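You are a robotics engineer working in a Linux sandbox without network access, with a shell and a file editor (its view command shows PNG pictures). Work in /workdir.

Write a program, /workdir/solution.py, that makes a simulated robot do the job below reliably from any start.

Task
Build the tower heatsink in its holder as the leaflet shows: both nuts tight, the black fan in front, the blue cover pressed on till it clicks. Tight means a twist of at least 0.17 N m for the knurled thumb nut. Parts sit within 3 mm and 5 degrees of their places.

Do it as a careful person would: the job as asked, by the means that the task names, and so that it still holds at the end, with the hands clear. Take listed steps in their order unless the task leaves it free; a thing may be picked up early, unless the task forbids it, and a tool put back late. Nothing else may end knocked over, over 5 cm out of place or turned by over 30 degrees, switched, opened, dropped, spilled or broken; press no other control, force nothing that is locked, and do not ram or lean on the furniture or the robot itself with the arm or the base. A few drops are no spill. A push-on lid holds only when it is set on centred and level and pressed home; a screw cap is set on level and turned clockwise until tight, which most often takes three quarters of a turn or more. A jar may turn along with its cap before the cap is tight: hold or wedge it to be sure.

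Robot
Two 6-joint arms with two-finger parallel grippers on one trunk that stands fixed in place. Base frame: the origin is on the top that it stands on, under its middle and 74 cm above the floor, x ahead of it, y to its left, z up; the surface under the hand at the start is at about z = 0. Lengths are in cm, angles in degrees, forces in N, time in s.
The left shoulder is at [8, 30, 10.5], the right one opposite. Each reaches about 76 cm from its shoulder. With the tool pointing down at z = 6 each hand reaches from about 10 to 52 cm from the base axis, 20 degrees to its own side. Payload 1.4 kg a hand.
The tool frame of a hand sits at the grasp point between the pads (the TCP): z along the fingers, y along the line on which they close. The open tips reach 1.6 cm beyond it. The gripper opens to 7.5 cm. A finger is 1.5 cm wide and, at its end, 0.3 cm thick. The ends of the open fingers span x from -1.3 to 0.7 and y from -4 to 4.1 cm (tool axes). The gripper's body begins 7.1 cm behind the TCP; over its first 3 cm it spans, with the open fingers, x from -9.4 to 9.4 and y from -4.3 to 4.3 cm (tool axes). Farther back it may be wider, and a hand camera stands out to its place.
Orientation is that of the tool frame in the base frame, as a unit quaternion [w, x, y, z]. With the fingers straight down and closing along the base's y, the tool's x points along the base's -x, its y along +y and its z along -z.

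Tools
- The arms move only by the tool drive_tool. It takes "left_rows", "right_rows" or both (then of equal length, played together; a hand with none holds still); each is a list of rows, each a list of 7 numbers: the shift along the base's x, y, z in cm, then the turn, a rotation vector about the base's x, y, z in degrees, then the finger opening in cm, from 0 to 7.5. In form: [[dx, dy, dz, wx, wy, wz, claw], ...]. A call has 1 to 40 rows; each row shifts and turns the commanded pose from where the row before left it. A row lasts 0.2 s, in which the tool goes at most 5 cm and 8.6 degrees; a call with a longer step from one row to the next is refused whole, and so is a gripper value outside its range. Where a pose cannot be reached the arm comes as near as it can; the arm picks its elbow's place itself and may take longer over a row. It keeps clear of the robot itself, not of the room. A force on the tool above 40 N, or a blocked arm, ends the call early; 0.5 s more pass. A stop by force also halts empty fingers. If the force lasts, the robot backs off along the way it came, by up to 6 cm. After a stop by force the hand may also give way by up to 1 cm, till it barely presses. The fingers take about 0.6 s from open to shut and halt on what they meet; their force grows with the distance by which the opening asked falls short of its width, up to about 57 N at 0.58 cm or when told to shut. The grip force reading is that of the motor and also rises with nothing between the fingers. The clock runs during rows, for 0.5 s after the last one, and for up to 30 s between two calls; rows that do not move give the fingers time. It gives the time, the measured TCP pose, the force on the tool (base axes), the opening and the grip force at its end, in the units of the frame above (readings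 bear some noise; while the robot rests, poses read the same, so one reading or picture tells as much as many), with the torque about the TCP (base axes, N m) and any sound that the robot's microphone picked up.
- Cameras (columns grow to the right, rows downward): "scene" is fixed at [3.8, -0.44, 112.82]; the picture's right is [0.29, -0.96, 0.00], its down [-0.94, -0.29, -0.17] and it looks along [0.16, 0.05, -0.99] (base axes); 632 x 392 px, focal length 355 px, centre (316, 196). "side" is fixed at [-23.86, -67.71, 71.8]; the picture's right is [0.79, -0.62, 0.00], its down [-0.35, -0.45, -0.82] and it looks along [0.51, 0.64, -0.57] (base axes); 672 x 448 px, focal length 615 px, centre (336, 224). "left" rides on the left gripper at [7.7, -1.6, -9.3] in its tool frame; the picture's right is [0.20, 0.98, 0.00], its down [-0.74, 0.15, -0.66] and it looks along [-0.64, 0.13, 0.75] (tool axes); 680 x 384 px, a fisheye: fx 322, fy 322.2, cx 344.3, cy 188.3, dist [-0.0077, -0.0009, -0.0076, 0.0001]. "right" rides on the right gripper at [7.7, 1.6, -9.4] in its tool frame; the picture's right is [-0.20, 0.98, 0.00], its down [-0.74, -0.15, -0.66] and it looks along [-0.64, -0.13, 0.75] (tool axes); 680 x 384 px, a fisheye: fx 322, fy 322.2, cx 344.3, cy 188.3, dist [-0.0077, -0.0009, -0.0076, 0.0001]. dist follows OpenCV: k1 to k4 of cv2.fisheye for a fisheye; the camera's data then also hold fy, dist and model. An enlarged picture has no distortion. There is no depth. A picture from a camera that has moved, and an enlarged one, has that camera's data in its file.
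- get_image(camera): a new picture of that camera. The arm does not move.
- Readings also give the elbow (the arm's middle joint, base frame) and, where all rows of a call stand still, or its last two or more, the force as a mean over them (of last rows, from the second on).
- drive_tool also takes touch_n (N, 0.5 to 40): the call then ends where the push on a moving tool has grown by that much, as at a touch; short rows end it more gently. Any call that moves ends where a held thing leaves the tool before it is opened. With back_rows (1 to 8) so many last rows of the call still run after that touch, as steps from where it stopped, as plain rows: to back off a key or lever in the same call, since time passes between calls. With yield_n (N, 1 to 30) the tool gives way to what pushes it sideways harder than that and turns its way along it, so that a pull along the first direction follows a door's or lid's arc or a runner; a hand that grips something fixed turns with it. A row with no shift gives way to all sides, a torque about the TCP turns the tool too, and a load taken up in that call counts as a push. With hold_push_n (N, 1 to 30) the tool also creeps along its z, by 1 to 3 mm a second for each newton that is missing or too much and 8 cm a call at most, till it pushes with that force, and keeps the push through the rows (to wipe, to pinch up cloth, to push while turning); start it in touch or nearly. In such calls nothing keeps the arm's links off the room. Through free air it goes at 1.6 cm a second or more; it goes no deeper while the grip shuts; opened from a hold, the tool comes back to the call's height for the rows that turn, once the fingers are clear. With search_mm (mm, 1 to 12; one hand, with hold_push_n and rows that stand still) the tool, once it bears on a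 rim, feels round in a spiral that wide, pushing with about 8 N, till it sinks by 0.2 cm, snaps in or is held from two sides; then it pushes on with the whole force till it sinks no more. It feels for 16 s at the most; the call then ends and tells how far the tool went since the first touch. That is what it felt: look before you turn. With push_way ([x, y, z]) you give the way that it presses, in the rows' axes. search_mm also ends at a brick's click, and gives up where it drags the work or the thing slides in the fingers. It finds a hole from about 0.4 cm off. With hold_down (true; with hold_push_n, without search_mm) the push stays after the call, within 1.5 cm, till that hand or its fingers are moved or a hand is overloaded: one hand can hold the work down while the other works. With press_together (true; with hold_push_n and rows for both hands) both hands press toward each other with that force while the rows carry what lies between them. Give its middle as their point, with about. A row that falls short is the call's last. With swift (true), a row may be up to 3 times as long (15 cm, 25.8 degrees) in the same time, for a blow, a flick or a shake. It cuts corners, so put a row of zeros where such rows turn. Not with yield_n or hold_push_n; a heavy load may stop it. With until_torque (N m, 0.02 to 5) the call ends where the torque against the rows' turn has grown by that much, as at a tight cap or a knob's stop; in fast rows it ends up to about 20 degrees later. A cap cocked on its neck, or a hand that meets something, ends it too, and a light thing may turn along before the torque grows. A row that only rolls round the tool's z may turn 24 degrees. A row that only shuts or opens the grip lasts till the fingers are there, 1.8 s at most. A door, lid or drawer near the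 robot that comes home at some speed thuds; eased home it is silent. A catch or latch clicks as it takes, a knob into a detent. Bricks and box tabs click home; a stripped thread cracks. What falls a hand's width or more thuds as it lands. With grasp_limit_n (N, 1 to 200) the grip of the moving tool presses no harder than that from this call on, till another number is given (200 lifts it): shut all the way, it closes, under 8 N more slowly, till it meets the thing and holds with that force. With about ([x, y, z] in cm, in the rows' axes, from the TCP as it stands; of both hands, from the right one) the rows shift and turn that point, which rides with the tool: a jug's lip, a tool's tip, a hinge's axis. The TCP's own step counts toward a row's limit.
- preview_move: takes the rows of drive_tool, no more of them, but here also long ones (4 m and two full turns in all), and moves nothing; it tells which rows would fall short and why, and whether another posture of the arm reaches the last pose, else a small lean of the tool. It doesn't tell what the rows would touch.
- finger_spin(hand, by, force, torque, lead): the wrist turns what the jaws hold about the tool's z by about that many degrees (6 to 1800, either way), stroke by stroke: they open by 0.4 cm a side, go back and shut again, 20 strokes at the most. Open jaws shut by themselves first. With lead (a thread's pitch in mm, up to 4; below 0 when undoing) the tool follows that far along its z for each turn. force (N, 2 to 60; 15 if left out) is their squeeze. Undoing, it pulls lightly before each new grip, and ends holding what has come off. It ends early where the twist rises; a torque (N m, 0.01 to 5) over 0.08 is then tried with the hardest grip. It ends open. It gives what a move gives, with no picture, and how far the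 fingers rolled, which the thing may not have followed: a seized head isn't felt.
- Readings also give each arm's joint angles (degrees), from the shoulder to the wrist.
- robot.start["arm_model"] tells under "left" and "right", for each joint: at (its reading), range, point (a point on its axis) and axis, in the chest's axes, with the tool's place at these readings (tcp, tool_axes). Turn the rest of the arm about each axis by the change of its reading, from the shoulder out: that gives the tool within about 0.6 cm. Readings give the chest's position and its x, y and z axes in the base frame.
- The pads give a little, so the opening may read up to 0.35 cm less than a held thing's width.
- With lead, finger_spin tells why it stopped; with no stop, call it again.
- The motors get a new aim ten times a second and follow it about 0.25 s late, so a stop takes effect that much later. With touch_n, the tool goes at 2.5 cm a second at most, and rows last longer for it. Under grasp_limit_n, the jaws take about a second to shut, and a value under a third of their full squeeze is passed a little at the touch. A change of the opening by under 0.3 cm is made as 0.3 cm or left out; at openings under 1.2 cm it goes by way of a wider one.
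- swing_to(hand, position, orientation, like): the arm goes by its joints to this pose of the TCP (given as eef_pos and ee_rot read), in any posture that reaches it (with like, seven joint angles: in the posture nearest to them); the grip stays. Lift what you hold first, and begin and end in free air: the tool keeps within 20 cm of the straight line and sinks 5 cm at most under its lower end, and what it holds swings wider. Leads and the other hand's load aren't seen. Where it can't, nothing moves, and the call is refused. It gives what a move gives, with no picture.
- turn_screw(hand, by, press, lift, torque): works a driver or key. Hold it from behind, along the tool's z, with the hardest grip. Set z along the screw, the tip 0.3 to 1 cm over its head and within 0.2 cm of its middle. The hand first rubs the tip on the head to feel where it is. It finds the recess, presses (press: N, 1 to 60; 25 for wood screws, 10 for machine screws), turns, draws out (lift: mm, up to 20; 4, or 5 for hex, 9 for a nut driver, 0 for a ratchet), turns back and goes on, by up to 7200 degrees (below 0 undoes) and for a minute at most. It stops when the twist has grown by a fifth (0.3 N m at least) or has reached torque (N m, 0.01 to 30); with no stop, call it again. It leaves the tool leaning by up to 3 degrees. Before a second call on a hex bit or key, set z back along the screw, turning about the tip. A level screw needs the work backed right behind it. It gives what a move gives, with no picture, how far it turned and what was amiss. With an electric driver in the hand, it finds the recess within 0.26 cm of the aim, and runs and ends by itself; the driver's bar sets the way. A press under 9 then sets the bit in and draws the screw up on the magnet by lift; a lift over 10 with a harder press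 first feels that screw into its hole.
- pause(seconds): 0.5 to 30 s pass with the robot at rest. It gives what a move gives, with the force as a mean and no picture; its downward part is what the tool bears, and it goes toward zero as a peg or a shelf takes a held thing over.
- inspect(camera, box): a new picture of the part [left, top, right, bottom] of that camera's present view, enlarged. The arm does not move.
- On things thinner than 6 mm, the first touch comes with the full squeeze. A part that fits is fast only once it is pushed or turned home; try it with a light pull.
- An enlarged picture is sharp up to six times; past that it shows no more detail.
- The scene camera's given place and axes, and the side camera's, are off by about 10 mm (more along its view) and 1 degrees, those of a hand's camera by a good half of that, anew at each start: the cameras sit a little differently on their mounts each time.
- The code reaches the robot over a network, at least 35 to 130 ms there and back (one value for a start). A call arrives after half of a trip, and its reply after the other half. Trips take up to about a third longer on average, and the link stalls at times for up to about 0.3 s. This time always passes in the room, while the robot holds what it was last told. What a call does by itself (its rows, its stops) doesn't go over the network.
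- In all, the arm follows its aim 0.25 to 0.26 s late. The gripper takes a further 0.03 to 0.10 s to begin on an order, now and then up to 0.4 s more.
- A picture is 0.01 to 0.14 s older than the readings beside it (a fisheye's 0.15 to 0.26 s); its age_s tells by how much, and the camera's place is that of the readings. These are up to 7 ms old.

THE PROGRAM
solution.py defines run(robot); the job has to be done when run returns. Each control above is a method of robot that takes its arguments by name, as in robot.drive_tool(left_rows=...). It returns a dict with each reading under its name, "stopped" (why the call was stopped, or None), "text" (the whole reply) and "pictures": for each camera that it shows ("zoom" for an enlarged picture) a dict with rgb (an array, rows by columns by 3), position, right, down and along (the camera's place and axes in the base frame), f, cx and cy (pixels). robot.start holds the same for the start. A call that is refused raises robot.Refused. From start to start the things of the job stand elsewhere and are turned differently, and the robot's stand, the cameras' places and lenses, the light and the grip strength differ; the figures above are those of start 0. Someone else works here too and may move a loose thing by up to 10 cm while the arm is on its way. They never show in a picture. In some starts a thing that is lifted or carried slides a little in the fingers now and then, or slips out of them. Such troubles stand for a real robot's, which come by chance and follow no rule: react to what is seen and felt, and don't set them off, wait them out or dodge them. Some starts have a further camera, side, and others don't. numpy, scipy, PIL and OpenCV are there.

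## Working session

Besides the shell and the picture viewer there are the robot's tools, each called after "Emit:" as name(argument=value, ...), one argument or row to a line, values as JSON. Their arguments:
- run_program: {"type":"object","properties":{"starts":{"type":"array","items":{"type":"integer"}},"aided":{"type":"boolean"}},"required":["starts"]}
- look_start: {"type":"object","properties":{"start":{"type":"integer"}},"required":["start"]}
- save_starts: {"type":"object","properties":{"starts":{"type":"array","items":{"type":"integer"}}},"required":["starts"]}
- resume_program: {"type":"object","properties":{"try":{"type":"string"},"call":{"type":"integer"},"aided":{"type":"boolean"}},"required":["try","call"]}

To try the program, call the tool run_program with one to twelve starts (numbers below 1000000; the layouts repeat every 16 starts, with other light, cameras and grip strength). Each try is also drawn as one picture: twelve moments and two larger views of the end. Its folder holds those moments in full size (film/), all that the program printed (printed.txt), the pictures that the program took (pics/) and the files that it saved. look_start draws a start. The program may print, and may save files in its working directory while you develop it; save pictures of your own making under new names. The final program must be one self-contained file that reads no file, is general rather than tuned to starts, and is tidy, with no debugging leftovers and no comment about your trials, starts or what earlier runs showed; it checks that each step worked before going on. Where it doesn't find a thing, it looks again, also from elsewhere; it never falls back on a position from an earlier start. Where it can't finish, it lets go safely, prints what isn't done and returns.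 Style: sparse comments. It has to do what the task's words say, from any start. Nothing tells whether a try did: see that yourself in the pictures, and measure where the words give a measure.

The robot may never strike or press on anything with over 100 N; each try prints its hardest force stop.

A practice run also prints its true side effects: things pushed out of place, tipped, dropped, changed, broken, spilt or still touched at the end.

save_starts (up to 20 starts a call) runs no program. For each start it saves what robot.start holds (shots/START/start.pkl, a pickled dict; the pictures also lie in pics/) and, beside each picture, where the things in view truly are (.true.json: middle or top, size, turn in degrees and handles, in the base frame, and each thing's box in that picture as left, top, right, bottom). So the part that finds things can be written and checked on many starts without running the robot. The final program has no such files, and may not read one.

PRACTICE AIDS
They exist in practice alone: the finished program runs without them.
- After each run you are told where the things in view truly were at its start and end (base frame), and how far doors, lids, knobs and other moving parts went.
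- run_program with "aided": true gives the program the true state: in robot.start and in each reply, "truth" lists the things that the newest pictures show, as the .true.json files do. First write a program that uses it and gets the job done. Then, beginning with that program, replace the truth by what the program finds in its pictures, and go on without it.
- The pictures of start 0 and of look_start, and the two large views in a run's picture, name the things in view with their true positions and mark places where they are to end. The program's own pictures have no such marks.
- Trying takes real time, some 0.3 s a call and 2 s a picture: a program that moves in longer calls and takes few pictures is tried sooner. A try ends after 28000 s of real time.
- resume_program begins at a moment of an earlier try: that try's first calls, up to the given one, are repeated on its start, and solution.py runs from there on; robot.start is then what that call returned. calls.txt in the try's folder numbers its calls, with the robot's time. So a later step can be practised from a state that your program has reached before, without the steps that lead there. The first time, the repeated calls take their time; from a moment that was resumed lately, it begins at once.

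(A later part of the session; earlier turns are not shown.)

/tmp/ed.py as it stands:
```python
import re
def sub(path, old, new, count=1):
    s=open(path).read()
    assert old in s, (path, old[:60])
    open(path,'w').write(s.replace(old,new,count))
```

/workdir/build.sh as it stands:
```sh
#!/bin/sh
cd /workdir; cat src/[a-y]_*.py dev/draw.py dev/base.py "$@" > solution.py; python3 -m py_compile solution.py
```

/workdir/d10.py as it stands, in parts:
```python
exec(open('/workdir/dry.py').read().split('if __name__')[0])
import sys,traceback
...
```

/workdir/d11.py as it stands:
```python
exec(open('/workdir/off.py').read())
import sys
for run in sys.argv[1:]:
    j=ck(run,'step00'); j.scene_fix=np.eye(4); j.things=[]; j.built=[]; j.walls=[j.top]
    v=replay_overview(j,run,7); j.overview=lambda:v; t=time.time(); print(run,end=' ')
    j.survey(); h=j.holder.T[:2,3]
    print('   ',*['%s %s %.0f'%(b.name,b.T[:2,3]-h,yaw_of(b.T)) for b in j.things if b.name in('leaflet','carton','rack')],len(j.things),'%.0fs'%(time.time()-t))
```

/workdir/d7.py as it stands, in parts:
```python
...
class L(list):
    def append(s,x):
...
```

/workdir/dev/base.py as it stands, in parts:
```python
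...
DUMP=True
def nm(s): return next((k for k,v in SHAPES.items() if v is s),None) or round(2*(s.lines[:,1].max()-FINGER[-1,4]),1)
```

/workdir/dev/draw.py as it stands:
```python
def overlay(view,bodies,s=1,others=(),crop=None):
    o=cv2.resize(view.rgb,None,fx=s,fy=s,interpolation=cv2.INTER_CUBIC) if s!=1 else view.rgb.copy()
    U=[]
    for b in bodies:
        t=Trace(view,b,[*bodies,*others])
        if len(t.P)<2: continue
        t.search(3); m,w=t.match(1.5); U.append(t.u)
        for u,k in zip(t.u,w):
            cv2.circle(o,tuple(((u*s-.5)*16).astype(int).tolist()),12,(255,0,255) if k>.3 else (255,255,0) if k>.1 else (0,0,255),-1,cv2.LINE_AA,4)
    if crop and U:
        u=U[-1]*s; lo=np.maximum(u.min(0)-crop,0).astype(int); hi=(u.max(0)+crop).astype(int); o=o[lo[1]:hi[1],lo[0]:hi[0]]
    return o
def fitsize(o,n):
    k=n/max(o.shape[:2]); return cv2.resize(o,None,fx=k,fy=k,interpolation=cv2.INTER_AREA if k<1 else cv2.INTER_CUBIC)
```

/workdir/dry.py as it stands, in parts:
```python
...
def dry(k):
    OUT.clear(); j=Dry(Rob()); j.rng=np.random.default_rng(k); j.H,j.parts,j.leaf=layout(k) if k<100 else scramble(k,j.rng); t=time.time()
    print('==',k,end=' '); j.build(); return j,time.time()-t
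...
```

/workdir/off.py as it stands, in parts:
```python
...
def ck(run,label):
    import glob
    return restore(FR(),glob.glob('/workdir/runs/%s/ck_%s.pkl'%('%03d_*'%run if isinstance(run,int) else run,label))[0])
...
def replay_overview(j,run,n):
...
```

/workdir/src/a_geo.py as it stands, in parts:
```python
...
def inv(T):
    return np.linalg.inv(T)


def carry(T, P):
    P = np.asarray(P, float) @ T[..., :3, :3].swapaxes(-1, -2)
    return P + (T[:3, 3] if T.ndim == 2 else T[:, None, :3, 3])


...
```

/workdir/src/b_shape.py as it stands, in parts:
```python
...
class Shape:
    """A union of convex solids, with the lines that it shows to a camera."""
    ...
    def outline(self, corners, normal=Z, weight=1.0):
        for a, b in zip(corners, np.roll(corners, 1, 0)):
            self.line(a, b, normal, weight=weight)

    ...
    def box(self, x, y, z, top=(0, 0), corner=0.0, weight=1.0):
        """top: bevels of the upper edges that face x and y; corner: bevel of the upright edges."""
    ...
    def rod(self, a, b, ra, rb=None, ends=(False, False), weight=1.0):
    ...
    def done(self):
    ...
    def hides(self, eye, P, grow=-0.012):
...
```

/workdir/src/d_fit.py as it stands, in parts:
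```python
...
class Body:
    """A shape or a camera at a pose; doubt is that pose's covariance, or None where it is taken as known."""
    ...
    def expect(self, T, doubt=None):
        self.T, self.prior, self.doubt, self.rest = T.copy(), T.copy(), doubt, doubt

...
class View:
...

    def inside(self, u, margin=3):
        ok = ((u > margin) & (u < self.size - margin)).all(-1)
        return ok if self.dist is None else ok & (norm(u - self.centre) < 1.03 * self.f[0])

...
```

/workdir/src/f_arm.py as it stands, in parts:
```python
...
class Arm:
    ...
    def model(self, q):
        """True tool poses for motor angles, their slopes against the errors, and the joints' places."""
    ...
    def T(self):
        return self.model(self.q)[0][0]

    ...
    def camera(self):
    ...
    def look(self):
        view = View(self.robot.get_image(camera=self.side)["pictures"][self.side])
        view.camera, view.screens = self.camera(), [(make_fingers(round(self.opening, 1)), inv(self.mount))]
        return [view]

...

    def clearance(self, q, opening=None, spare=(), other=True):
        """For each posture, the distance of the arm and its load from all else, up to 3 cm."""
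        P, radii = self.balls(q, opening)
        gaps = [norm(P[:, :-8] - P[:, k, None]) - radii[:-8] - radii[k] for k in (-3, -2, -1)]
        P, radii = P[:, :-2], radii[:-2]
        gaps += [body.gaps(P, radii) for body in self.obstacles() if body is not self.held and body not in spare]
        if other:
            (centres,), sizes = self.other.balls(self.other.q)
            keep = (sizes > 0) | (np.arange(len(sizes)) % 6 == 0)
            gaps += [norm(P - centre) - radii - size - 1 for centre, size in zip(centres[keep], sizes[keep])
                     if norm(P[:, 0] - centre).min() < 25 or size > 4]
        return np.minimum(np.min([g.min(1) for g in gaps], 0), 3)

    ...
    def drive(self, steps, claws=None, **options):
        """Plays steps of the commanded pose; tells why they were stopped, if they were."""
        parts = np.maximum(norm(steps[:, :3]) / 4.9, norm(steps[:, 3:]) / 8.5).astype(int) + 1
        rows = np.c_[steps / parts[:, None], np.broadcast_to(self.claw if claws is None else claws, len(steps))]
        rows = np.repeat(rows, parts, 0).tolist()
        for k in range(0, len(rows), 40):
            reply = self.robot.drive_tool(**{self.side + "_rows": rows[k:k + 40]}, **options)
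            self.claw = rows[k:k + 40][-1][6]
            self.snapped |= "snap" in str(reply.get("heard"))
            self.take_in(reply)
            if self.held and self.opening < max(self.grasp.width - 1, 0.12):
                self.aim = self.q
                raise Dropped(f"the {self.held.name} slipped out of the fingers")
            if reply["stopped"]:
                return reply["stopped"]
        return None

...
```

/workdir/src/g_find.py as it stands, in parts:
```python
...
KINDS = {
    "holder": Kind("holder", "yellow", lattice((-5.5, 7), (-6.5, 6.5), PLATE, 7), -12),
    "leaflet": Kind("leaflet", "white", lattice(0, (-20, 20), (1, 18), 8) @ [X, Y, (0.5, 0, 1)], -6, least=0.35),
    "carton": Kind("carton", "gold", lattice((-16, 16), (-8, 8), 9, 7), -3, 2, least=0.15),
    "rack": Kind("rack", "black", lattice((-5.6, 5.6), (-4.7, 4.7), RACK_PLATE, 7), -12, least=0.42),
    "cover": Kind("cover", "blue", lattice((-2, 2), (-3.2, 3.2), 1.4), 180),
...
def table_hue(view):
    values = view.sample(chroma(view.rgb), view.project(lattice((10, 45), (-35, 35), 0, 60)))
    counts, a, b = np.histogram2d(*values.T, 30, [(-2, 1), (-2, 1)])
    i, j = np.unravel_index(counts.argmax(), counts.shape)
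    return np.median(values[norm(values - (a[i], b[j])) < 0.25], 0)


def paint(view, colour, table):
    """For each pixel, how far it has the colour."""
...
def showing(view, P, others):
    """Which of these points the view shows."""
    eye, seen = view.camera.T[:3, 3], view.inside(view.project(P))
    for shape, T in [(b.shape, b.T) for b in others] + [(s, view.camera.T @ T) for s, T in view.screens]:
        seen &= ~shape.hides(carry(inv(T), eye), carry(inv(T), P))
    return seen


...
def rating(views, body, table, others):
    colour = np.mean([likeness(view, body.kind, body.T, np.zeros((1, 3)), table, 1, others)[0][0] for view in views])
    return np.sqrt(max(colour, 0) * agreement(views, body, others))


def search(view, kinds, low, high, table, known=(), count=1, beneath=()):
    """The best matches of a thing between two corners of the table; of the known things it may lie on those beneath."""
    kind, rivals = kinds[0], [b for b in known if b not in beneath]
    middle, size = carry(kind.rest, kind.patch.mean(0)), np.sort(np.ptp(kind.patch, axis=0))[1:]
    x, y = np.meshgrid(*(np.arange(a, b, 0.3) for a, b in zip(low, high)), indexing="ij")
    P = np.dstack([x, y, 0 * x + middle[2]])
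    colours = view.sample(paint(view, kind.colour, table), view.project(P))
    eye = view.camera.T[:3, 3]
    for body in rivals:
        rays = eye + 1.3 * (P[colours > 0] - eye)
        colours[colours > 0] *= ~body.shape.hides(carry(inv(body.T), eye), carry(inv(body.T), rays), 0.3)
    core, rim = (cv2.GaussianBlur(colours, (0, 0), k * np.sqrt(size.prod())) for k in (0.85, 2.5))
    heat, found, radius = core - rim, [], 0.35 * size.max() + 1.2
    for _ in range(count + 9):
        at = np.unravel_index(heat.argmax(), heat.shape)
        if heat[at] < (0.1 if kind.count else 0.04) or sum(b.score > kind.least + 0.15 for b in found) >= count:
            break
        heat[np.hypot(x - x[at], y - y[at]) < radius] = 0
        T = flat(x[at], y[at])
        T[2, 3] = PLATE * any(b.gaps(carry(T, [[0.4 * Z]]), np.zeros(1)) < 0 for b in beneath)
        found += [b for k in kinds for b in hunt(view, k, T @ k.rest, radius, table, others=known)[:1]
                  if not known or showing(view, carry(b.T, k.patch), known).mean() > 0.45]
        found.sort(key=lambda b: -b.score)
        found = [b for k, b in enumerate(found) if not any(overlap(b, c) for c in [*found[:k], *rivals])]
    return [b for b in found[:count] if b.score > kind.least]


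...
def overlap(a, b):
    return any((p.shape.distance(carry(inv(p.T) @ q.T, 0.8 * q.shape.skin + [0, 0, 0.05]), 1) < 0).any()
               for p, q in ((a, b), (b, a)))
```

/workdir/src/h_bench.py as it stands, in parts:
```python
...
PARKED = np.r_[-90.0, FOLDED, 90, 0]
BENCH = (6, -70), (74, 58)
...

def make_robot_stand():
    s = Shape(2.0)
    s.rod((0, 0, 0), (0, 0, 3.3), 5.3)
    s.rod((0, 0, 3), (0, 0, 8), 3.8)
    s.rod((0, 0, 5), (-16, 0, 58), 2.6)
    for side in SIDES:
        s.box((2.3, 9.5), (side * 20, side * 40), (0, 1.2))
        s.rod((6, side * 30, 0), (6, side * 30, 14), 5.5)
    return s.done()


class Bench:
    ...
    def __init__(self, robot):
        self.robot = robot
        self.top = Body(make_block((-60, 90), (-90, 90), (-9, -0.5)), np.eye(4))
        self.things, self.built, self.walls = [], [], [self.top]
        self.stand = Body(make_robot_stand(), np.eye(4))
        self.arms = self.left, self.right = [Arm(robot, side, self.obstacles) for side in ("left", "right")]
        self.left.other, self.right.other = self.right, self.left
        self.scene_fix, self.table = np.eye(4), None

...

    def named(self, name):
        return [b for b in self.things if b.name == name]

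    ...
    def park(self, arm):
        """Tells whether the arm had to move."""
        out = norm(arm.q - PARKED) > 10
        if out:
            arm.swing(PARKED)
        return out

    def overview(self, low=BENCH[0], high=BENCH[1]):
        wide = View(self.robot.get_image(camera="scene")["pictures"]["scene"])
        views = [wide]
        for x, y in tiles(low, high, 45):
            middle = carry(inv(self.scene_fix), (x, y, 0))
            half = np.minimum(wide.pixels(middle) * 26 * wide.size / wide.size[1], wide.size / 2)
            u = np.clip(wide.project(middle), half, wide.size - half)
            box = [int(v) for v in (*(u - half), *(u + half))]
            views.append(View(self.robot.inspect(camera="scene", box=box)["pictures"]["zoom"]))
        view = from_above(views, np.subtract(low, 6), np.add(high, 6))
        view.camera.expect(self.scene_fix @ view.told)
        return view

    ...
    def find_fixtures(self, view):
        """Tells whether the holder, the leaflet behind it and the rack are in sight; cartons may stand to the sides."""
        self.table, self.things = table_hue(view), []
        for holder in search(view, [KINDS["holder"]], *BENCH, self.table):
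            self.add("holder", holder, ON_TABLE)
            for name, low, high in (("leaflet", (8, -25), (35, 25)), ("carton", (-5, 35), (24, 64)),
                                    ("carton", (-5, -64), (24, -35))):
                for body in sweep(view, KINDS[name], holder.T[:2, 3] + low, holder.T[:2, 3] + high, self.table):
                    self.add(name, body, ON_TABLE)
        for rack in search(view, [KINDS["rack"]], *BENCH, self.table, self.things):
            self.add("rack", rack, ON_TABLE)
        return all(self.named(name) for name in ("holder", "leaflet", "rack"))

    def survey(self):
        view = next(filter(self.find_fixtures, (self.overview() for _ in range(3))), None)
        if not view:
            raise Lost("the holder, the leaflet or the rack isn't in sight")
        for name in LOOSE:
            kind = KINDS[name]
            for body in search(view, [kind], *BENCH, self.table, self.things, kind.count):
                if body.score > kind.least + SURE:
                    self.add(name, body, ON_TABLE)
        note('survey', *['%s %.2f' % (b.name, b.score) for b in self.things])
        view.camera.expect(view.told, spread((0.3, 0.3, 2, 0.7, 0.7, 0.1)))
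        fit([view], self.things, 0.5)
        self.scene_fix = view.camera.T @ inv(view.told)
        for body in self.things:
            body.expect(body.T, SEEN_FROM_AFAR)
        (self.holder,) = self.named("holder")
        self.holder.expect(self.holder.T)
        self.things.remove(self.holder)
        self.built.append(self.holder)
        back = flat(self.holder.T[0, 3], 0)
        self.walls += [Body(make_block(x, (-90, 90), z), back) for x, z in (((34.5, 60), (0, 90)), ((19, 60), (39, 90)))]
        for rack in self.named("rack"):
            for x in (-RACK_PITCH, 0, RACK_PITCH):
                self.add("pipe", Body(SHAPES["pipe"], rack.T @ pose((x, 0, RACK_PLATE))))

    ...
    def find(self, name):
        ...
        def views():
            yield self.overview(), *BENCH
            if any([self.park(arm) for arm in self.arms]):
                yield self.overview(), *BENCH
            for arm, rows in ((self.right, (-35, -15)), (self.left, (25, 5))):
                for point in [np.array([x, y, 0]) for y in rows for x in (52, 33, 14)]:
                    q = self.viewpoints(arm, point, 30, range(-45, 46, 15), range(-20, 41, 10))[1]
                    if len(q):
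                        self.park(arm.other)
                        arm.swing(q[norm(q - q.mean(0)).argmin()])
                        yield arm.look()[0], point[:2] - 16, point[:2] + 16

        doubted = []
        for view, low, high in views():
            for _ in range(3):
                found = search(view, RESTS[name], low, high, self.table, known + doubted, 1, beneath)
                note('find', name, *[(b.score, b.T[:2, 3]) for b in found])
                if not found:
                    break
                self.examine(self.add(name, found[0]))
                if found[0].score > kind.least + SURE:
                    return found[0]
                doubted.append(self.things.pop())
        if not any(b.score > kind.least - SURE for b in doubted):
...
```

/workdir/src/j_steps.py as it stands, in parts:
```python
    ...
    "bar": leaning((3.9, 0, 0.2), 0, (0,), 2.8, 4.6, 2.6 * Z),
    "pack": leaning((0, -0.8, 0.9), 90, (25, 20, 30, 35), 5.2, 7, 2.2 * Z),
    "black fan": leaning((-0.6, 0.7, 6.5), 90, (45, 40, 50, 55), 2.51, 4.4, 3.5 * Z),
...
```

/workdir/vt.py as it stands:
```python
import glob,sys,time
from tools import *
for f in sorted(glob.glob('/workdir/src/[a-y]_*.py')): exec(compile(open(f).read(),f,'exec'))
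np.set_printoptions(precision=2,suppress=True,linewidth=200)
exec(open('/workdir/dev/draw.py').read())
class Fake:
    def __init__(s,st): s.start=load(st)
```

```bash
cd /workdir; cat > /tmp/e.py <<'E'
exec(open('/workdir/ed.py').read())
f='/workdir/src/f_arm.py'
sub(f,'''            if reply["stopped"]:
                return reply["stopped"]
''','''            if reply["stopped"] or "out of reach" in reply["text"]:
                return reply["stopped"] or "out of reach"
''')
sub(f,'''    def clearance(self''','''    def outline(self):
        """The arm as a body that hides things from the scene camera."""
        (T,), _, (points,) = self.model(self.q)
        shape = Shape(2.0)
        for a, b in itertools.pairwise([*points[1:4], points[5], carry(T, (-3, 0, -4))]):
            shape.rod(a, b, 3.5)
        return Body(shape.done(), np.eye(4))

    def clearance(self''')
f='/workdir/src/h_bench.py'
sub(f,'def make_robot_stand():','def make_robot_stand(margin):')
sub(f,'s.rod((6, side * 30, 0), (6, side * 30, 14), 5.5)','s.rod((6, side * 30, 0), (6, side * 30, 13 + margin), 4.5 + margin)')
sub(f,'''        self.stand = Body(make_robot_stand(), np.eye(4))
''','''        self.stand = Body(make_robot_stand(3), np.eye(4))
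''')
sub(f,'''    def named(self''','''    def own_parts(self, arms):
        return [Body(make_robot_stand(0), self.stand.T), *(arm.outline() for arm in arms)]

    def named(self''')
sub(f,'''            yield self.overview(), *BENCH
            if any([self.park(arm) for arm in self.arms]):
                yield self.overview(), *BENCH
''','''            yield self.overview(), *BENCH, self.own_parts(self.arms)
            if any([self.park(arm) for arm in self.arms]):
                yield self.overview(), *BENCH, self.own_parts(self.arms)
''')
sub(f,'yield arm.look()[0], point[:2] - 16, point[:2] + 16','yield arm.look()[0], point[:2] - 16, point[:2] + 16, self.own_parts([arm.other])')
sub(f,'for view, low, high in views():','for view, low, high, own in views():')
sub(f,'self.table, known + doubted, 1, beneath)','self.table, known + own + doubted, 1, beneath)')
sub(f,'''            for body in search(view, [kind], *BENCH, self.table, self.things, kind.count):''','''            for body in search(view, [kind], *BENCH, self.table, self.things + self.own_parts(self.arms), kind.count):''')
E
python3 /tmp/e.py; python3 --version; cat dd.sh; cat dry.py | head -70; sed -i "s/j.walls=\[j.top\]/j.walls=[j.top]\n    for a in j.arms: a.q=PARKED/" d11.py
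(python3 d11.py 042_start0 044_start18 044_start21 044_start22 042_start14 > /tmp/o1 2>&1 &  python3 d11.py 041_start8 044_start23 044_start17 039_start2 039_start6 > /tmp/o2 2>&1; wait); cat /tmp/o1 /tmp/o2 | grep survey | sed 's/  */ /g'
```

```text
Python 3.13.15
#!/bin/sh
# dd.sh A B : two dry runs in parallel
cd /workdir; export OMP_NUM_THREADS=1 OPENBLAS_NUM_THREADS=1
python3 dry.py "$1" > /tmp/a.txt 2>&1 & python3 dry.py "$2" > /tmp/b.txt 2>&1; wait; cat /tmp/a.txt /tmp/b.txt | sed 's/Not done.*//; s/The heatsink is built./ok/' | awk '/^==/{printf "\n%s",$0;next} /^   cpu/{printf "%s",$0;next} {printf "\n%s",$0}'
exec(open('/workdir/off.py').read())
import json
LAY=pickle.load(open('/workdir/layouts.pkl','rb'))
START=pickle.load(open('/workdir/shots/0/start.pkl','rb'))
class Rob:
    start=START; Refused=KeyError
NM={'copper base block':'base','clamp bar':'bar','fin pack':'pack','slide-on fan':'fan','knurled thumb nut':'nut','top cover':'cover'}
OUT=[]; VERB=False
def note(*a):
    if a[0] in('TROUBLE','GAVE UP','rrt','relay','spans','watchers') or VERB: OUT.append(' '.join('%.2f'%x if isinstance(x,(float,np.floating)) else str(x) for x in a))
G['note']=note; G['keep']=G['snap']=lambda *a:None; G['truly']=lambda *a:''
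def follow(s,q,claws=None,**o):
    q=np.array(q); j=s.job; T=s.chain.forward(np.vstack([s.aim,q]))[0]; d=gap(T[1:],T[:-1])
    if norm(d[:,:3]).max()>5 or norm(d[:,3:]).max()>8.6: OUT.append('ROW TOO LONG %.1f %.1f'%(norm(d[:,:3]).max(),norm(d[:,3:]).max()))
    if s.chain.room(q).min()<0: OUT.append('LIMIT %s %.1f'%(j.doing,s.chain.room(q).min()))
    P=np.vstack([s.between(a,b,.5) for a,b in zip([s.aim,*q],q)]); j.rows+=len(q)+4
    caller=[f.function for f in __import__('inspect').stack()[1:5]]
    free='travel' in caller
    held=s.held
    if not free: s.held=None
    c=s.clearance(P,None if claws is None else 3.0,spare=[] if free else [j.top,held,j.target]+[j.holder]*(j.doing=='base')+[b for b in j.built[1:] if b.name in('base','bar')]); s.held=held
    if c.min()<0.15:
        s.held=held if free else None
        OUT.append('TIGHT %s %s %.2f %s'%(j.doing,'/'.join(caller[:3]),c.min(),[(n,float(d),k) for n,d,k,*_ in why(s,P[c.argmin()]) if d<.3 and k<-2][:3])); s.held=held
    s.q=s.aim=q[-1]
def jaws(s,o,**k): s.claw=o; s.opening=o if o else s.job.width
Arm.follow=follow; Arm.jaws=jaws
class Dry(Job):
    rows=0; doing=''; target=None; width=0
    def prepare(s):
        for a in s.arms: a.job=s; a.q=a.aim=PARKED; a.errors[:6]=s.rng.normal(size=6)*[1,.7,.7,2,2,2]; a.errors[9:11]=s.rng.normal(size=2)*.8
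        H=s.H; s.holder=Body(SHAPES['holder'],flat(*H,0,0)); s.holder.name='holder'; s.built.append(s.holder)
        back=flat(H[0],0)
        s.walls += [Body(make_block(x, (-90, 90), z), back) for x, z in (((34.5, 60), (0, 90)), ((19, 60), (39, 90)))]
        s.add('rack',Body(SHAPES['rack'],flat(H[0]+7.4,H[1]+29)))
        for x in (-4,0,4): s.add('pipe',Body(SHAPES['pipe'],flat(H[0]+7.4+x,H[1]+29,.7)))
        for y in (54,-49): s.add('carton',Body(SHAPES['carton'],flat(H[0]+11,H[1]+y)))
        s.add('leaflet',Body(SHAPES['leaflet'],flat(H[0]+s.leaf[0],H[1]+s.leaf[1])))
        for n,T in s.parts: s.add(n,Body(KINDS[n].shape,T))
    def study(s,*a): return True
    def check_grip(s,*a): pass
    def examine(s,*a): pass
    def sight(s,*a): return 1
    watch=sight
    def seated(s,*a): return True
    def take(s,arm,body,g):
        s.width=g.width; s.target=body; return Job.take(s,arm,body,g)
    def install(s,name,*a):
        s.doing=name; return Job.install(s,name,*a)
    def press_cover(s):
        s.right.snapped=True; s.target=s.built[-1]; Job.press_cover(s)
Arm.look=lambda s:None
_f=Arm.follow
def f2(s,q,claws=None,**o):
    _f(s,q,claws,**o)
    if o.get('until_torque') or claws is not None or s.job.doing=='nut': s.torque=np.array([0,0,1.]) if claws is None or len(claws)==len(q) and claws[-2] else np.zeros(3)
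    return 'stop' if o.get('until_torque') else None
Arm.follow=f2
def layout(k):
    th=LAY[k%16]; H=np.array([32,-5.5]) if [t for t in th if 'pipe' in t['name']][0]['centre'][1]>21 else np.array([37,-10.5])
    parts=[]; fans=['black fan','white fan']
    for t in th:
        n=NM.get(t['name'])
        if n: parts.append((fans.pop(0) if n=='fan' else n,flat(*t['centre'][:2],0,t['yaw']-90)))
    lf=[t for t in th if 'leaflet' in t['name']]
    leaf=(lf[0]['centre'][0]-9.6-H[0],lf[0]['centre'][1]-H[1]) if lf else {0:(16.6,2.3),2:(16.9,6.5),4:(16.2,4.1),5:(15.1,16.3)}.get(k%16,(15,1))
    return H,parts,leaf
def scramble(k,rng):
    H,parts,leaf=layout(k); out=[]
    fixed=[Body(SHAPES['holder'],flat(*H)),Body(SHAPES['rack'],flat(H[0]+7.4,H[1]+29)),Body(SHAPES['leaflet'],flat(H[0]+leaf[0],H[1]+leaf[1])),Body(make_robot_stand(),np.eye(4))]+[Body(SHAPES['carton'],flat(H[0]+11,H[1]+y)) for y in (54,-49)]
042_start0 survey holder 0.76 leaflet 0.64 carton 0.76 carton 0.68 rack 0.58 cover 0.83 base 0.69 nut 0.81 nut 0.78 pack 0.85 pack 0.83 pack 0.82 pack 0.82 bar 0.76 black fan 0.59 white fan 0.74
044_start18 survey holder 0.72 leaflet 0.75 carton 0.56 carton 0.53 rack 0.58 cover 0.87 base 0.66 nut 0.75 nut 0.73 pack 0.82 pack 0.77 bar 0.70 white fan 0.69
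044_start21 survey holder 0.69 leaflet 0.53 carton 0.72 carton 0.61 rack 0.63 cover 0.87 base 0.70 nut 0.75 nut 0.74 pack 0.86 pack 0.82 pack 0.81 pack 0.79 bar 0.79 black fan 0.60 white fan 0.68
044_start22 survey holder 0.62 leaflet 0.71 carton 0.53 carton 0.64 rack 0.57 cover 0.84 base 0.67 nut 0.84 nut 0.81 pack 0.83 pack 0.83 pack 0.82 pack 0.79 bar 0.66 black fan 0.65 white fan 0.66
042_start14 survey holder 0.75 leaflet 0.66 carton 0.55 carton 0.70 rack 0.59 cover 0.89 base 0.76 nut 0.85 nut 0.82 pack 0.83 pack 0.82 pack 0.82 pack 0.81 bar 0.76 black fan 0.58 white fan 0.78
041_start8 survey holder 0.69 leaflet 0.59 carton 0.56 carton 0.56 rack 0.52 cover 0.81 base 0.71 nut 0.89 nut 0.88 pack 0.85 pack 0.84 pack 0.82 pack 0.82 bar 0.80 black fan 0.61 white fan 0.70
044_start23 survey holder 0.70 leaflet 0.74 carton 0.48 carton 0.46 rack 0.48 cover 0.86 base 0.71 nut 0.83 nut 0.81 pack 0.79 pack 0.78 pack 0.77 pack 0.74 bar 0.82 black fan 0.62 white fan 0.68
044_start17 survey holder 0.77 leaflet 0.75 carton 0.81 carton 0.74 rack 0.59 cover 0.88 base 0.71 nut 0.82 nut 0.81 pack 0.86 pack 0.86 pack 0.85 pack 0.85 bar 0.73 black fan 0.59 white fan 0.69
039_start2 survey holder 0.75 leaflet 0.78 carton 0.75 carton 0.66 rack 0.58 cover 0.86 base 0.69 nut 0.86 nut 0.85 pack 0.87 pack 0.85 bar 0.72 black fan 0.57 white fan 0.79
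039_start6 survey holder 0.66 leaflet 0.63 carton 0.76 carton 0.53 rack 0.53 cover 0.87 base 0.68 nut 0.89 nut 0.89 pack 0.79 pack 0.76 pack 0.75 bar 0.73 black fan 0.65 white fan 0.62
```

```bash
cd /workdir; cat > d13.py <<'E'
exec(open('/workdir/off.py').read())
ims=[]
for run in sys.argv[2:]:
    j=ck(run,'step00'); j.scene_fix=np.eye(4)
    for a in j.arms: a.q=PARKED
    v=replay_overview(j,run,7); table=table_hue(v); own=j.own_parts(j.arms)
    x,y=np.meshgrid(np.arange(v.size[0]),np.arange(v.size[1])); eye=v.camera.T[:3,3]
    P=np.dstack([eye[0]-(y-v.centre[1])*.11,eye[1]-(x-v.centre[0])*.11,0*x])[::4,::4]
    m=~showing(v,P.reshape(-1,3),own).reshape(P.shape[:2]); m=cv2.resize(m.astype(np.uint8),tuple(v.size),interpolation=0)
    im=v.rgb[...,::-1].copy(); im[cv2.morphologyEx(m,cv2.MORPH_GRADIENT,np.ones((3,3)))>0]=(0,0,255)
    ims.append(np.hstack([im,np.dstack([paint(v,sys.argv[1],table)*255]*3).astype(np.uint8)]))
o=np.vstack(ims); cv2.imwrite('v/a.png',cv2.resize(o,None,fx=.5,fy=.5,interpolation=cv2.INTER_AREA))
E
python3 d13.py black 044_start18 044_start23
```

```text
(no output)
```

View /workdir/v/a.png

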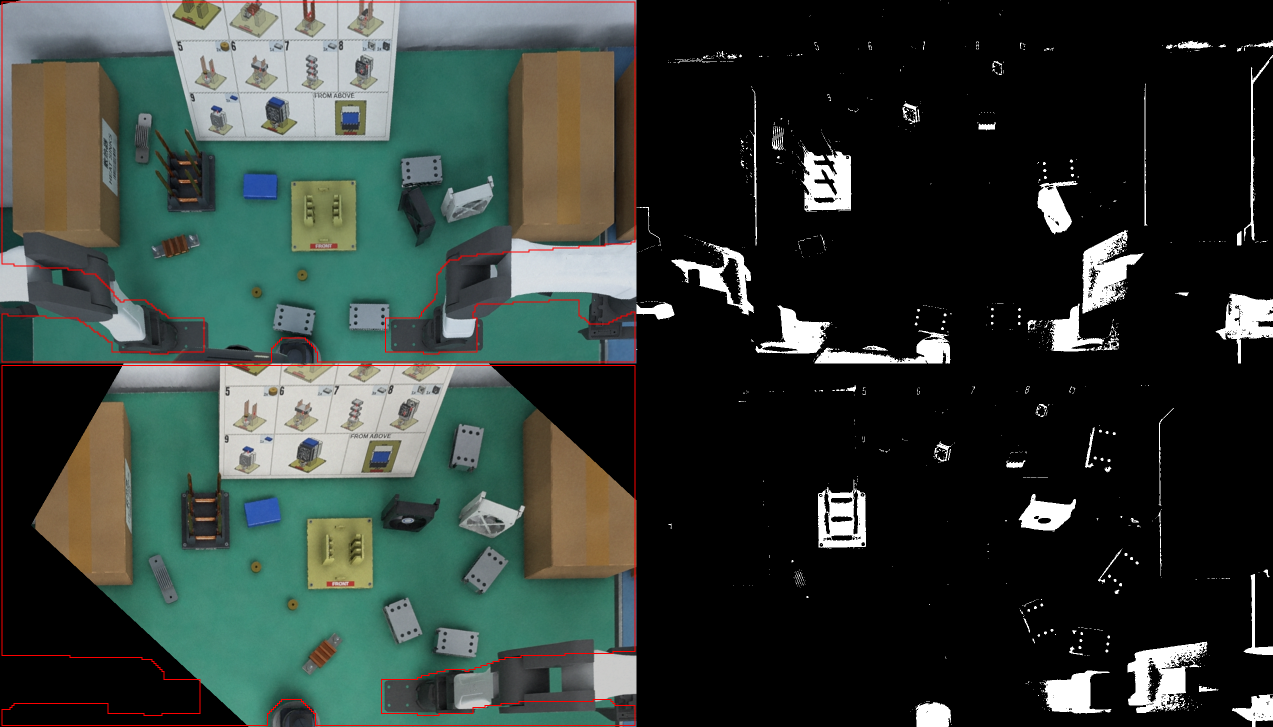

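```bash
cd /workdir; cat > /tmp/e.py <<'E'
exec(open('/workdir/ed.py').read())
f='/workdir/src/h_bench.py'
sub(f,'s.rod((0, 0, 0), (0, 0, 3.3), 5.3)','s.rod((0, 0, 0), (0, 0, 3.3), 4.1 + 0.4 * margin)')
sub(f,'s.box((2.3, 9.5), (side * 20, side * 40), (0, 1.2))','s.box((2.3, 8.6 + 0.3 * margin), (side * (22.1 - 0.7 * margin), side * 40), (0, 1.2))')
sub(f,'*BENCH, self.table, self.things):','*BENCH, self.table, self.things + self.own_parts(self.arms)):')
sub('/workdir/src/g_find.py','RACK_PLATE, 7), -12, least=0.42)','RACK_PLATE, 7), -12, least=0.3)')
sub('/workdir/dry.py','make_robot_stand()','make_robot_stand(0)')
E
python3 /tmp/e.py; python3 d11.py 044_start18 044_start23 | grep survey;  timeout 560 ./dd.sh "[0,1,2,3,4,5,6,7]" "[8,9,10,11,12,13,14,15]" | grep -v "^spans\|^watchers\|^rrt\|fan lower" | cut -c1-130
```

```text
044_start18 survey holder 0.72 leaflet 0.75 carton 0.56 carton 0.53 rack 0.53 cover 0.87 base 0.66 nut 0.75 nut 0.73 pack 0.81 pack 0.77 bar 0.70 white fan 0.69
044_start23 survey holder 0.70 leaflet 0.74 carton 0.48 carton 0.46 rack 0.46 cover 0.86 base 0.71 nut 0.83 nut 0.81 pack 0.79 pack 0.78 pack 0.77 pack 0.74 bar 0.82 black fan 0.62 white fan 0.68

== 0 ok   cpu 49 rows 3434 relays ['bar', 'pack', 'pack', 'white', 'cover'] spans [64, 56]
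     rrt ['12 2.20', '10 2.20', '3 2.20', '6 2.20', '1 2.20', '3 2.20', '11 2.20', '1 2.20', '5 2.20', '1 2.20']
     TIGHT white fan f2/line/lower 0.15 [('pack', 0.15, -208)]
     TIGHT black fan f2/line/lower 0.15 [('pack', 0.15, -374)]
== 1 ok   cpu 59 rows 3430 relays ['base', 'bar', 'black', 'pack', 'pack', 'white'] spans [52, 56]
     rrt ['8 2.20', '15 2.20', '3 2.20', '5 2.20', '1 2.20', '1 2.20', '1 2.20', '6 2.20', '1 2.20', '6 2.20', '1 2.20']
     TIGHT white fan f2/line/lower 0.15 [('pack', 0.15, -208)]
     TIGHT black fan f2/line/lower 0.15 [('pack', 0.15, -374)]
== 2 ok   cpu 54 rows 3478 relays ['bar', 'pack', 'pack', 'white', 'cover'] spans [68, 68]
     rrt ['2 2.20', '11 2.20', '3 2.20', '5 2.20', '1 2.20', '3 2.20', '1 2.20', '5 2.20', '1 2.20', '3 2.20']
     TIGHT white fan f2/line/lower 0.15 [('pack', 0.15, -208)]
     TIGHT black fan f2/line/lower 0.15 [('pack', 0.15, -374)]
== 3 ok   cpu 40 rows 3137 relays ['bar', 'black', 'cover'] spans [54, 56]
     rrt ['9 2.20', '5 2.20', '3 2.20', '1 2.20', '1 2.20', '1 2.20', '3 2.20']
     TIGHT white fan f2/line/lower 0.15 [('pack', 0.15, -208)]
     TIGHT black fan f2/line/lower 0.15 [('pack', 0.15, -374)]
== 4 ok   cpu 48 rows 3046 relays ['bar', 'pack', 'pack', 'black'] spans [48, 68]
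     rrt ['2 2.20', '5 2.20', '3 2.20', '1 2.20', '1 2.20', '3 2.20', '5 2.20', '1 2.20']
     TIGHT nut f2/line/let_go 0.14 [('pipe', 0.14, -248)]
     TIGHT white fan f2/line/lower 0.15 [('pack', 0.15, -208)]
     TIGHT black fan f2/line/lower 0.15 [('pack', 0.15, -374)]
== 5 ok   cpu 60 rows 3206 relays ['black', 'bar', 'white'] spans [52, 56]
     rrt ['6 2.20', '3 2.20', '1 2.20', '1 2.20', '1 2.20', '6 2.20', '2 2.20', '3 2.20']
     TIGHT white fan f2/line/lower 0.15 [('pack', 0.15, -208)]
     TIGHT black fan f2/line/lower 0.15 [('pack', 0.15, -374)]
== 6 ok   cpu 61 rows 3260 relays ['pack', 'pack', 'white', 'black'] spans [50, 56]
     rrt ['3 2.20', '3 2.20', '5 2.20', '1 2.20', '5 2.20', '6 2.20', '3 2.20', '3 2.20']
     TIGHT white fan f2/line/lower 0.15 [('pack', 0.15, -208)]
     TIGHT black fan f2/line/lower 0.15 [('pack', 0.15, -374)]
== 7 ok   cpu 60 rows 3311 relays ['bar', 'pack', 'pack', 'white', 'black'] spans [54, 56]
     rrt ['3 2.20', '6 2.20', '3 2.20', '1 2.20', '1 2.20', '11 2.20', '1 2.20', '3 2.20', '1 2.20', '1 2.20']
     TIGHT white fan f2/line/lower 0.15 [('pack', 0.15, -208)]
     TIGHT black fan f2/line/lower 0.15 [('pack', 0.15, -374)]
== 8 ok   cpu 46 rows 3165 relays ['bar', 'nut', 'white', 'black'] spans [50, 56]
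     rrt ['1 2.20', '5 2.20', '1 2.20', '1 2.20', '1 2.20', '1 2.20', '1 2.20', '5 2.20', '2 2.20', '1 2.20']
     TIGHT white fan f2/line/lower 0.15 [('pack', 0.15, -208)]
     TIGHT black fan f2/line/lower 0.15 [('pack', 0.15, -374)]
== 9 ok   cpu 49 rows 3304 relays ['black', 'bar', 'pack', 'white', 'cover'] spans [50, 68]
     rrt ['1 2.20', '3 2.20', '5 2.20', '3 2.20', '1 2.20', '1 2.20']
     TIGHT nut f2/line/let_go 0.14 [('pipe', 0.14, -248)]
     TIGHT pack f2/line/lower -0.01 [('pipe', -0.01, -44), ('pipe', -0.0, -43), ('pipe', -0.01, -41)]
     TIGHT pack f2/line/let_go 0.08 [('pipe', 0.08, -44), ('pipe', 0.09, -42), ('pipe', 0.08, -41)]
     TIGHT white fan f2/line/lower 0.15 [('pack', 0.15, -208)]
     TIGHT black fan f2/line/lower 0.15 [('pack', 0.15, -374)]
== 10 ok   cpu 55 rows 3234 relays ['pack', 'pack', 'white', 'black'] spans [54, 42]
     rrt ['9 2.20', '3 2.20', '5 2.20', '3 2.20', '8 2.20', '11 2.20', '3 2.20', '9 2.20', '8 2.20']
     TIGHT white fan f2/line/lower 0.15 [('pack', 0.15, -208)]
     TIGHT black fan f2/line/lower 0.15 [('pack', 0.15, -374)]
== 11 ok   cpu 47 rows 3354 relays ['bar', 'pack', 'white', 'black', 'cover'] spans [52, 56]
     rrt ['3 2.20', '5 2.20', '1 2.20', '1 2.20', '1 2.20']
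     TIGHT pack f2/travel/swing -0.18 [('wall', -0.18, -29)]
     TIGHT white fan f2/line/lower 0.15 [('pack', 0.15, -208)]
     TIGHT black fan f2/line/lower 0.15 [('pack', 0.15, -374)]
== 12 ok   cpu 46 rows 3105 relays ['bar', 'white', 'black', 'cover'] spans [50, 56]
     rrt ['3 2.20', '6 2.20', '3 2.20', '1 2.20', '1 2.20', '1 2.20', '1 2.20', '1 2.20', '1 2.20']
     TIGHT white fan f2/line/lower 0.15 [('pack', 0.15, -208)]
     TIGHT black fan f2/line/lower 0.15 [('pack', 0.15, -374)]
== 13 ok   cpu 57 rows 3297 relays ['bar', 'pack', 'white', 'black', 'cover'] spans [54, 56]
     rrt ['3 2.20', '5 2.20', '3 2.20', '1 2.20', '1 2.20', '1 2.20', '1 2.20', '5 2.20']
     TIGHT white fan f2/line/lower 0.15 [('pack', 0.15, -208)]
     TIGHT black fan f2/line/lower 0.15 [('pack', 0.15, -374)]
== 14 ok   cpu 75 rows 3674 relays ['base', 'bar', 'pack', 'pack', 'white', 'black', 'cover'] spans [62, 68]
     rrt ['3 2.20', '1 2.20', '5 2.20', '3 2.20', '1 2.20', '4 2.20', '1 2.20', '12 2.20', '45 2.20', '1 2.20', '1 2.20', '8 2.20'
     TIGHT nut f2/line/let_go 0.14 [('pipe', 0.14, -248)]
     TIGHT white fan f2/line/lower 0.15 [('pack', 0.15, -208)]
     TIGHT black fan f2/line/lower 0.15 [('pack', 0.15, -374)]
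== 15 ok   cpu 60 rows 3197 relays ['base', 'bar', 'white', 'black'] spans [52, 56]
     rrt ['1 2.20', '3 2.20', '6 2.20', '3 2.20', '1 2.20', '1 2.20', '1 2.20', '1 2.20', '1 2.20', '1 2.20', '1 2.20', '3 2.20']
     TIGHT white fan f2/line/lower 0.15 [('pack', 0.15, -208)]
     TIGHT black fan f2/line/lower 0.15 [('pack', 0.15, -374)]
```

```bash
cd /workdir; sed -i 's/"pack": leaning((0, -0.8, 0.9), 90, (25, 20, 30, 35)/"pack": leaning((0, -0.8, 0.9), 90, (25, 30, 35)/' src/j_steps.py; cat > d9.py <<'E'
exec(open('/workdir/off.py').read())
j=ck('044_start18','step00'); j.scene_fix=np.eye(4)
for a in j.arms: a.q=PARKED
v=replay_overview(j,'044_start18',7); table=table_hue(v); own=j.own_parts(j.arms); print(j.stand.T[:3,3])
for b in search(v,[KINDS['pack']],*BENCH,table,[],4): print(b.T[:2,3],b.score,[overlap(b,c) for c in own],showing(v,carry(b.T,b.kind.patch),own).mean(),rating([v],b,table,own))
print([(b.T[:2,3],b.score) for b in search(v,[KINDS['pack']],*BENCH,table,own,4)])
E
python3 d9.py
```

```text
[ 0.52 -0.75  0.  ]
[  9.94 -17.12] 0.8380470908784106 [True, False, False] 1.0 0.8380470908784106
[ 9.26 -0.87] 0.8099691490247164 [False, False, False] 1.0 0.8099691490247164
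[ 41.66 -28.48] 0.7682793987542206 [False, False, False] 1.0 0.7682793987542206
[(array([ 9.26, -0.87]), np.float64(0.8099123664309987)), (array([ 41.66, -28.48]), np.float64(0.7677788649268568))]
```

```bash
cd /workdir; cat > /tmp/e.py <<'E'
exec(open('/workdir/ed.py').read())
f='/workdir/src/h_bench.py'
sub(f,'''    def own_parts(self, arms):
        return [Body(make_robot_stand(0), self.stand.T), *(arm.outline() for arm in arms)]
''','''    def screen_off(self, view, arms):
        """Marks what the robot itself hides in a view."""
        own = [(make_robot_stand(0), self.stand.T), *((arm.outline(), np.eye(4)) for arm in arms)]
        view.screens = view.screens + [(shape, inv(view.camera.T) @ T) for shape, T in own]
        return view
''')
sub(f,'''        view.camera.expect(self.scene_fix @ view.told)
        return view''','''        view.camera.expect(self.scene_fix @ view.told)
        return self.screen_off(view, self.arms)''')
s=open(f).read().replace(', *BENCH, self.own_parts(self.arms)',', *BENCH').replace(' + self.own_parts(self.arms)','')
open(f,'w').write(s)
sub(f,'yield arm.look()[0], point[:2] - 16, point[:2] + 16, self.own_parts([arm.other])','yield self.screen_off(arm.look()[0], [arm.other]), point[:2] - 16, point[:2] + 16')
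sub(f,'for view, low, high, own in views():','for view, low, high in views():')
sub(f,'known + own + doubted','known + doubted')
f='/workdir/src/f_arm.py'
sub(f,'''        """The arm as a body that hides things from the scene camera."""
''','')
sub(f,'return Body(shape.done(), np.eye(4))','return shape.done()')
f='/workdir/src/d_fit.py'
sub(f,'''    def inside(self''','''    def covers(self, bodies):
        """Shapes and poses of the bodies and of all else that stands in the way of this view."""
        return [(b.shape, b.T) for b in bodies] + [(shape, self.camera.T @ T) for shape, T in self.screens]

    def inside(self''')
f='/workdir/src/g_find.py'
sub(f,'''    for shape, T in [(b.shape, b.T) for b in others] + [(s, view.camera.T @ T) for s, T in view.screens]:''','''    for shape, T in view.covers(others):''')
sub(f,'''    for body in rivals:
        rays = eye + 1.3 * (P[colours > 0] - eye)
        colours[colours > 0] *= ~body.shape.hides(carry(inv(body.T), eye), carry(inv(body.T), rays), 0.3)''','''    for shape, T in view.covers(rivals):
        rays = eye + 1.3 * (P[colours > 0] - eye)
        colours[colours > 0] *= ~shape.hides(carry(inv(T), eye), carry(inv(T), rays), 0.3)''')
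sub(f,'if not known or showing(view','if showing(view')
E
python3 /tmp/e.py; grep -n own_parts src/*; sed -i 's/def nm(s): return next((k for k,v in SHAPES.items() if v is s),None) or round(2\*(s.lines\[:,1\].max()-FINGER\[-1,4\]),1)/def nm(s): return next((k for k,v in SHAPES.items() if v is s),None) or round(2*(s.lines[:,1].max(initial=0)-FINGER[-1,4]),1)/' dev/base.py
(python3 d11.py 042_start0 044_start18 044_start21 044_start22 042_start14 > /tmp/o1 2>&1 &  python3 d11.py 041_start8 044_start23 044_start17 039_start2 039_start6 > /tmp/o2 2>&1; wait); cat /tmp/o1 /tmp/o2 | grep -v "^  *leaflet" | sed 's/  */ /g'; W=150 ./lg.sh "hook|lower|fan in|watch |seated.*fan" 400 044_start16 | tail -32
```

```text
042_start0 survey holder 0.76 leaflet 0.64 carton 0.76 carton 0.68 rack 0.58 cover 0.83 base 0.69 nut 0.81 nut 0.78 pack 0.85 pack 0.83 pack 0.82 pack 0.82 bar 0.76 black fan 0.59 white fan 0.74
044_start18 survey holder 0.72 leaflet 0.75 carton 0.56 carton 0.53 rack 0.53 cover 0.87 base 0.66 nut 0.75 nut 0.73 pack 0.84 pack 0.81 pack 0.77 bar 0.70 white fan 0.69
044_start21 survey holder 0.69 leaflet 0.53 carton 0.72 carton 0.62 rack 0.63 cover 0.87 base 0.70 nut 0.75 nut 0.74 pack 0.86 pack 0.82 pack 0.81 pack 0.79 bar 0.79 black fan 0.60 white fan 0.68
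044_start22 survey holder 0.62 leaflet 0.71 carton 0.53 carton 0.64 rack 0.57 cover 0.84 base 0.67 nut 0.84 nut 0.81 pack 0.83 pack 0.83 pack 0.82 pack 0.79 bar 0.66 black fan 0.65 white fan 0.66
042_start14 survey holder 0.75 leaflet 0.66 carton 0.55 carton 0.70 rack 0.59 cover 0.89 base 0.76 nut 0.85 nut 0.82 pack 0.83 pack 0.82 pack 0.82 pack 0.81 bar 0.76 black fan 0.58 white fan 0.78
041_start8 survey holder 0.69 leaflet 0.59 carton 0.56 carton 0.56 rack 0.52 cover 0.81 base 0.71 nut 0.89 nut 0.88 pack 0.85 pack 0.84 pack 0.82 pack 0.82 bar 0.80 black fan 0.61 white fan 0.70
044_start23 survey holder 0.70 leaflet 0.74 carton 0.48 carton 0.46 rack 0.46 cover 0.86 base 0.71 nut 0.83 nut 0.81 pack 0.79 pack 0.78 pack 0.77 pack 0.74 bar 0.82 black fan 0.62 white fan 0.68
044_start17 survey holder 0.77 leaflet 0.75 carton 0.81 carton 0.74 rack 0.57 cover 0.88 base 0.71 nut 0.82 nut 0.81 pack 0.86 pack 0.86 pack 0.85 pack 0.85 bar 0.73 black fan 0.59 white fan 0.69
039_start2 survey holder 0.75 leaflet 0.78 carton 0.75 carton 0.66 rack 0.58 cover 0.86 base 0.69 nut 0.86 nut 0.85 pack 0.87 pack 0.86 pack 0.85 bar 0.72 black fan 0.57 white fan 0.79
039_start6 survey holder 0.66 leaflet 0.63 carton 0.76 carton 0.53 rack 0.53 cover 0.87 base 0.68 nut 0.89 nut 0.89 pack 0.79 pack 0.76 pack 0.75 bar 0.73 black fan 0.65 white fan 0.62
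433 lower True [-. -.09 .05 .13 -.24 -.32] [-1. -.3 -1.3]
464 lower True [.01 -.09 -.05 .13 .11 -.3] [-.3 .2 .6]
491 lower True [.01 -.03 -.04 .16 -.18 .07] [1.3 -.7 .]
507 lower True [-.15 .03 -.01 .03 .29 .34] [.7 -.9 1.5]
532 lower True [-. -.03 -.03 .14 -.31 -.4] [2.13 .64 8.55]
553 hook [.26 .29 1.11 -4.01 .07 .25] [-1.35 -1.13 -2.18] [.07 . .]
555 watch .53 [-.08 -.16 .07 .33 .9 -.05] [.03 .05 .03 .15 .16 .16]
560 hook [.13 .17 -.18 -4.29 .38 .08] [1.75 .92 .28] [. .01 .01]
561 hook [.17 -.33 -.18 -4.06 .18 -.06] [1.97 2.11 .08] [.02 .01 -.05]
562 hook [.16 -.28 -.75 -3.04 .04 -.07] [2.18 1.78 .75] [.04 . .]
564 lower True [-.02 .08 .32 .25 -.1 -.06] [-1.6 -.7 -1.5]
570 lower False [.05 .04 .25 .3 -.06 .05] [1.55 .58 6.68]
574 lower False [-.05 .11 .25 .13 -.07 .08] [1.29 -.02 7.14]
580 lower False [.03 -.04 .27 .33 .1 -.11] [1.59 .96 6.1]
586 lower False [-.04 .17 .14 .25 .28 .09] [1.12 .14 .81]
588 watch .50 [-.11 -.02 .12 -.14 .37 .55] [.04 .05 .03 .16 .21 .18]
588 fan in .50 [-.08 .01 1.91 .11 .65 .44] TRUE [3.4 -.1 10.8] yaw 90.0 tilt 1 | mine [3.31 -. 10.84] -89.6 .7
592 seated white fan .59 .59 [-.02 -.08 -.1 .17 1.17 .52] TRUE [3.3 -.1 8.9] yaw 89.0 tilt 1 | mine [3.4 -.09 8.83] -89.5 1.2
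606 lower True [.01 -.19 -.02 -.34 .03 -.56] [.9 -.1 .8]
625 hook [-.04 .31 1.1 -3.71 -.57 .83] [-1.47 -.87 -2.09] [.01 -.03 -.02]
627 watch .52 [.08 -.04 .02 -.01 .19 -.03] [.03 .04 .03 .16 .15 .16]
632 hook [-.2 .19 -.13 -4.04 .25 .09] [1.38 .79 .13] [.05 .02 .02]
633 hook [-.04 -.1 -.09 -3.37 .04 .22] [1.06 2.04 .85] [.07 .03 .]
634 hook [.04 -.11 -.08 -3.22 .04 .22] [-.82 .53 -1.33] [.08 -.02 .01]
635 hook [.21 -.22 -.14 -3.4 -.09 .08] [-.97 -.51 -1.65] [.02 .01 -.02]
636 hook [.24 -.3 -.14 -3.56 .11 -.02] [-1.28 -.38 -2.17] [.03 .01 .01]
637 hook [.2 -.31 -.73 -2.83 .05 -.02] [1.64 1.65 .21] [.05 .04 -.01]
639 lower False [.19 -.05 .01 -.19 -.26 -.13] [1.04 .04 3.27]
641 watch .49 [-.1 .03 -.03 .32 .03 .15] [.02 .04 .03 .17 .14 .13]
641 fan in .49 [-.03 -.16 1.63 .13 -.23 -.34] TRUE [-3.4 -.1 10.6] yaw -90.0 tilt 0 | mine [-3.38 -.17 10.55] 89.7 .3
645 seated black fan .51 .51 [.05 -.09 -.1 .11 -.62 -.35] TRUE [-3.4 -.1 8.9] yaw -90.0 tilt 1 | mine [-3.33 -.1 8.82] 89.6 .6
658 lower True [.04 .02 . -.17 .21 -.14] [-.7 .5 .4]
```

```bash
cd /workdir; ./build.sh dev/t.py; ./dd.sh "[9]" "[6]" | grep -v "rrt\|fan f2" | cut -c1-130
```

```text
== 9 ok   cpu 60 rows 3307 relays ['black', 'bar', 'pack', 'white', 'cover'] spans [50, 68]
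     TIGHT nut f2/line/let_go 0.14 [('pipe', 0.14, -248)]
== 6 ok   cpu 60 rows 3260 relays ['pack', 'pack', 'white', 'black'] spans [50, 56]
```

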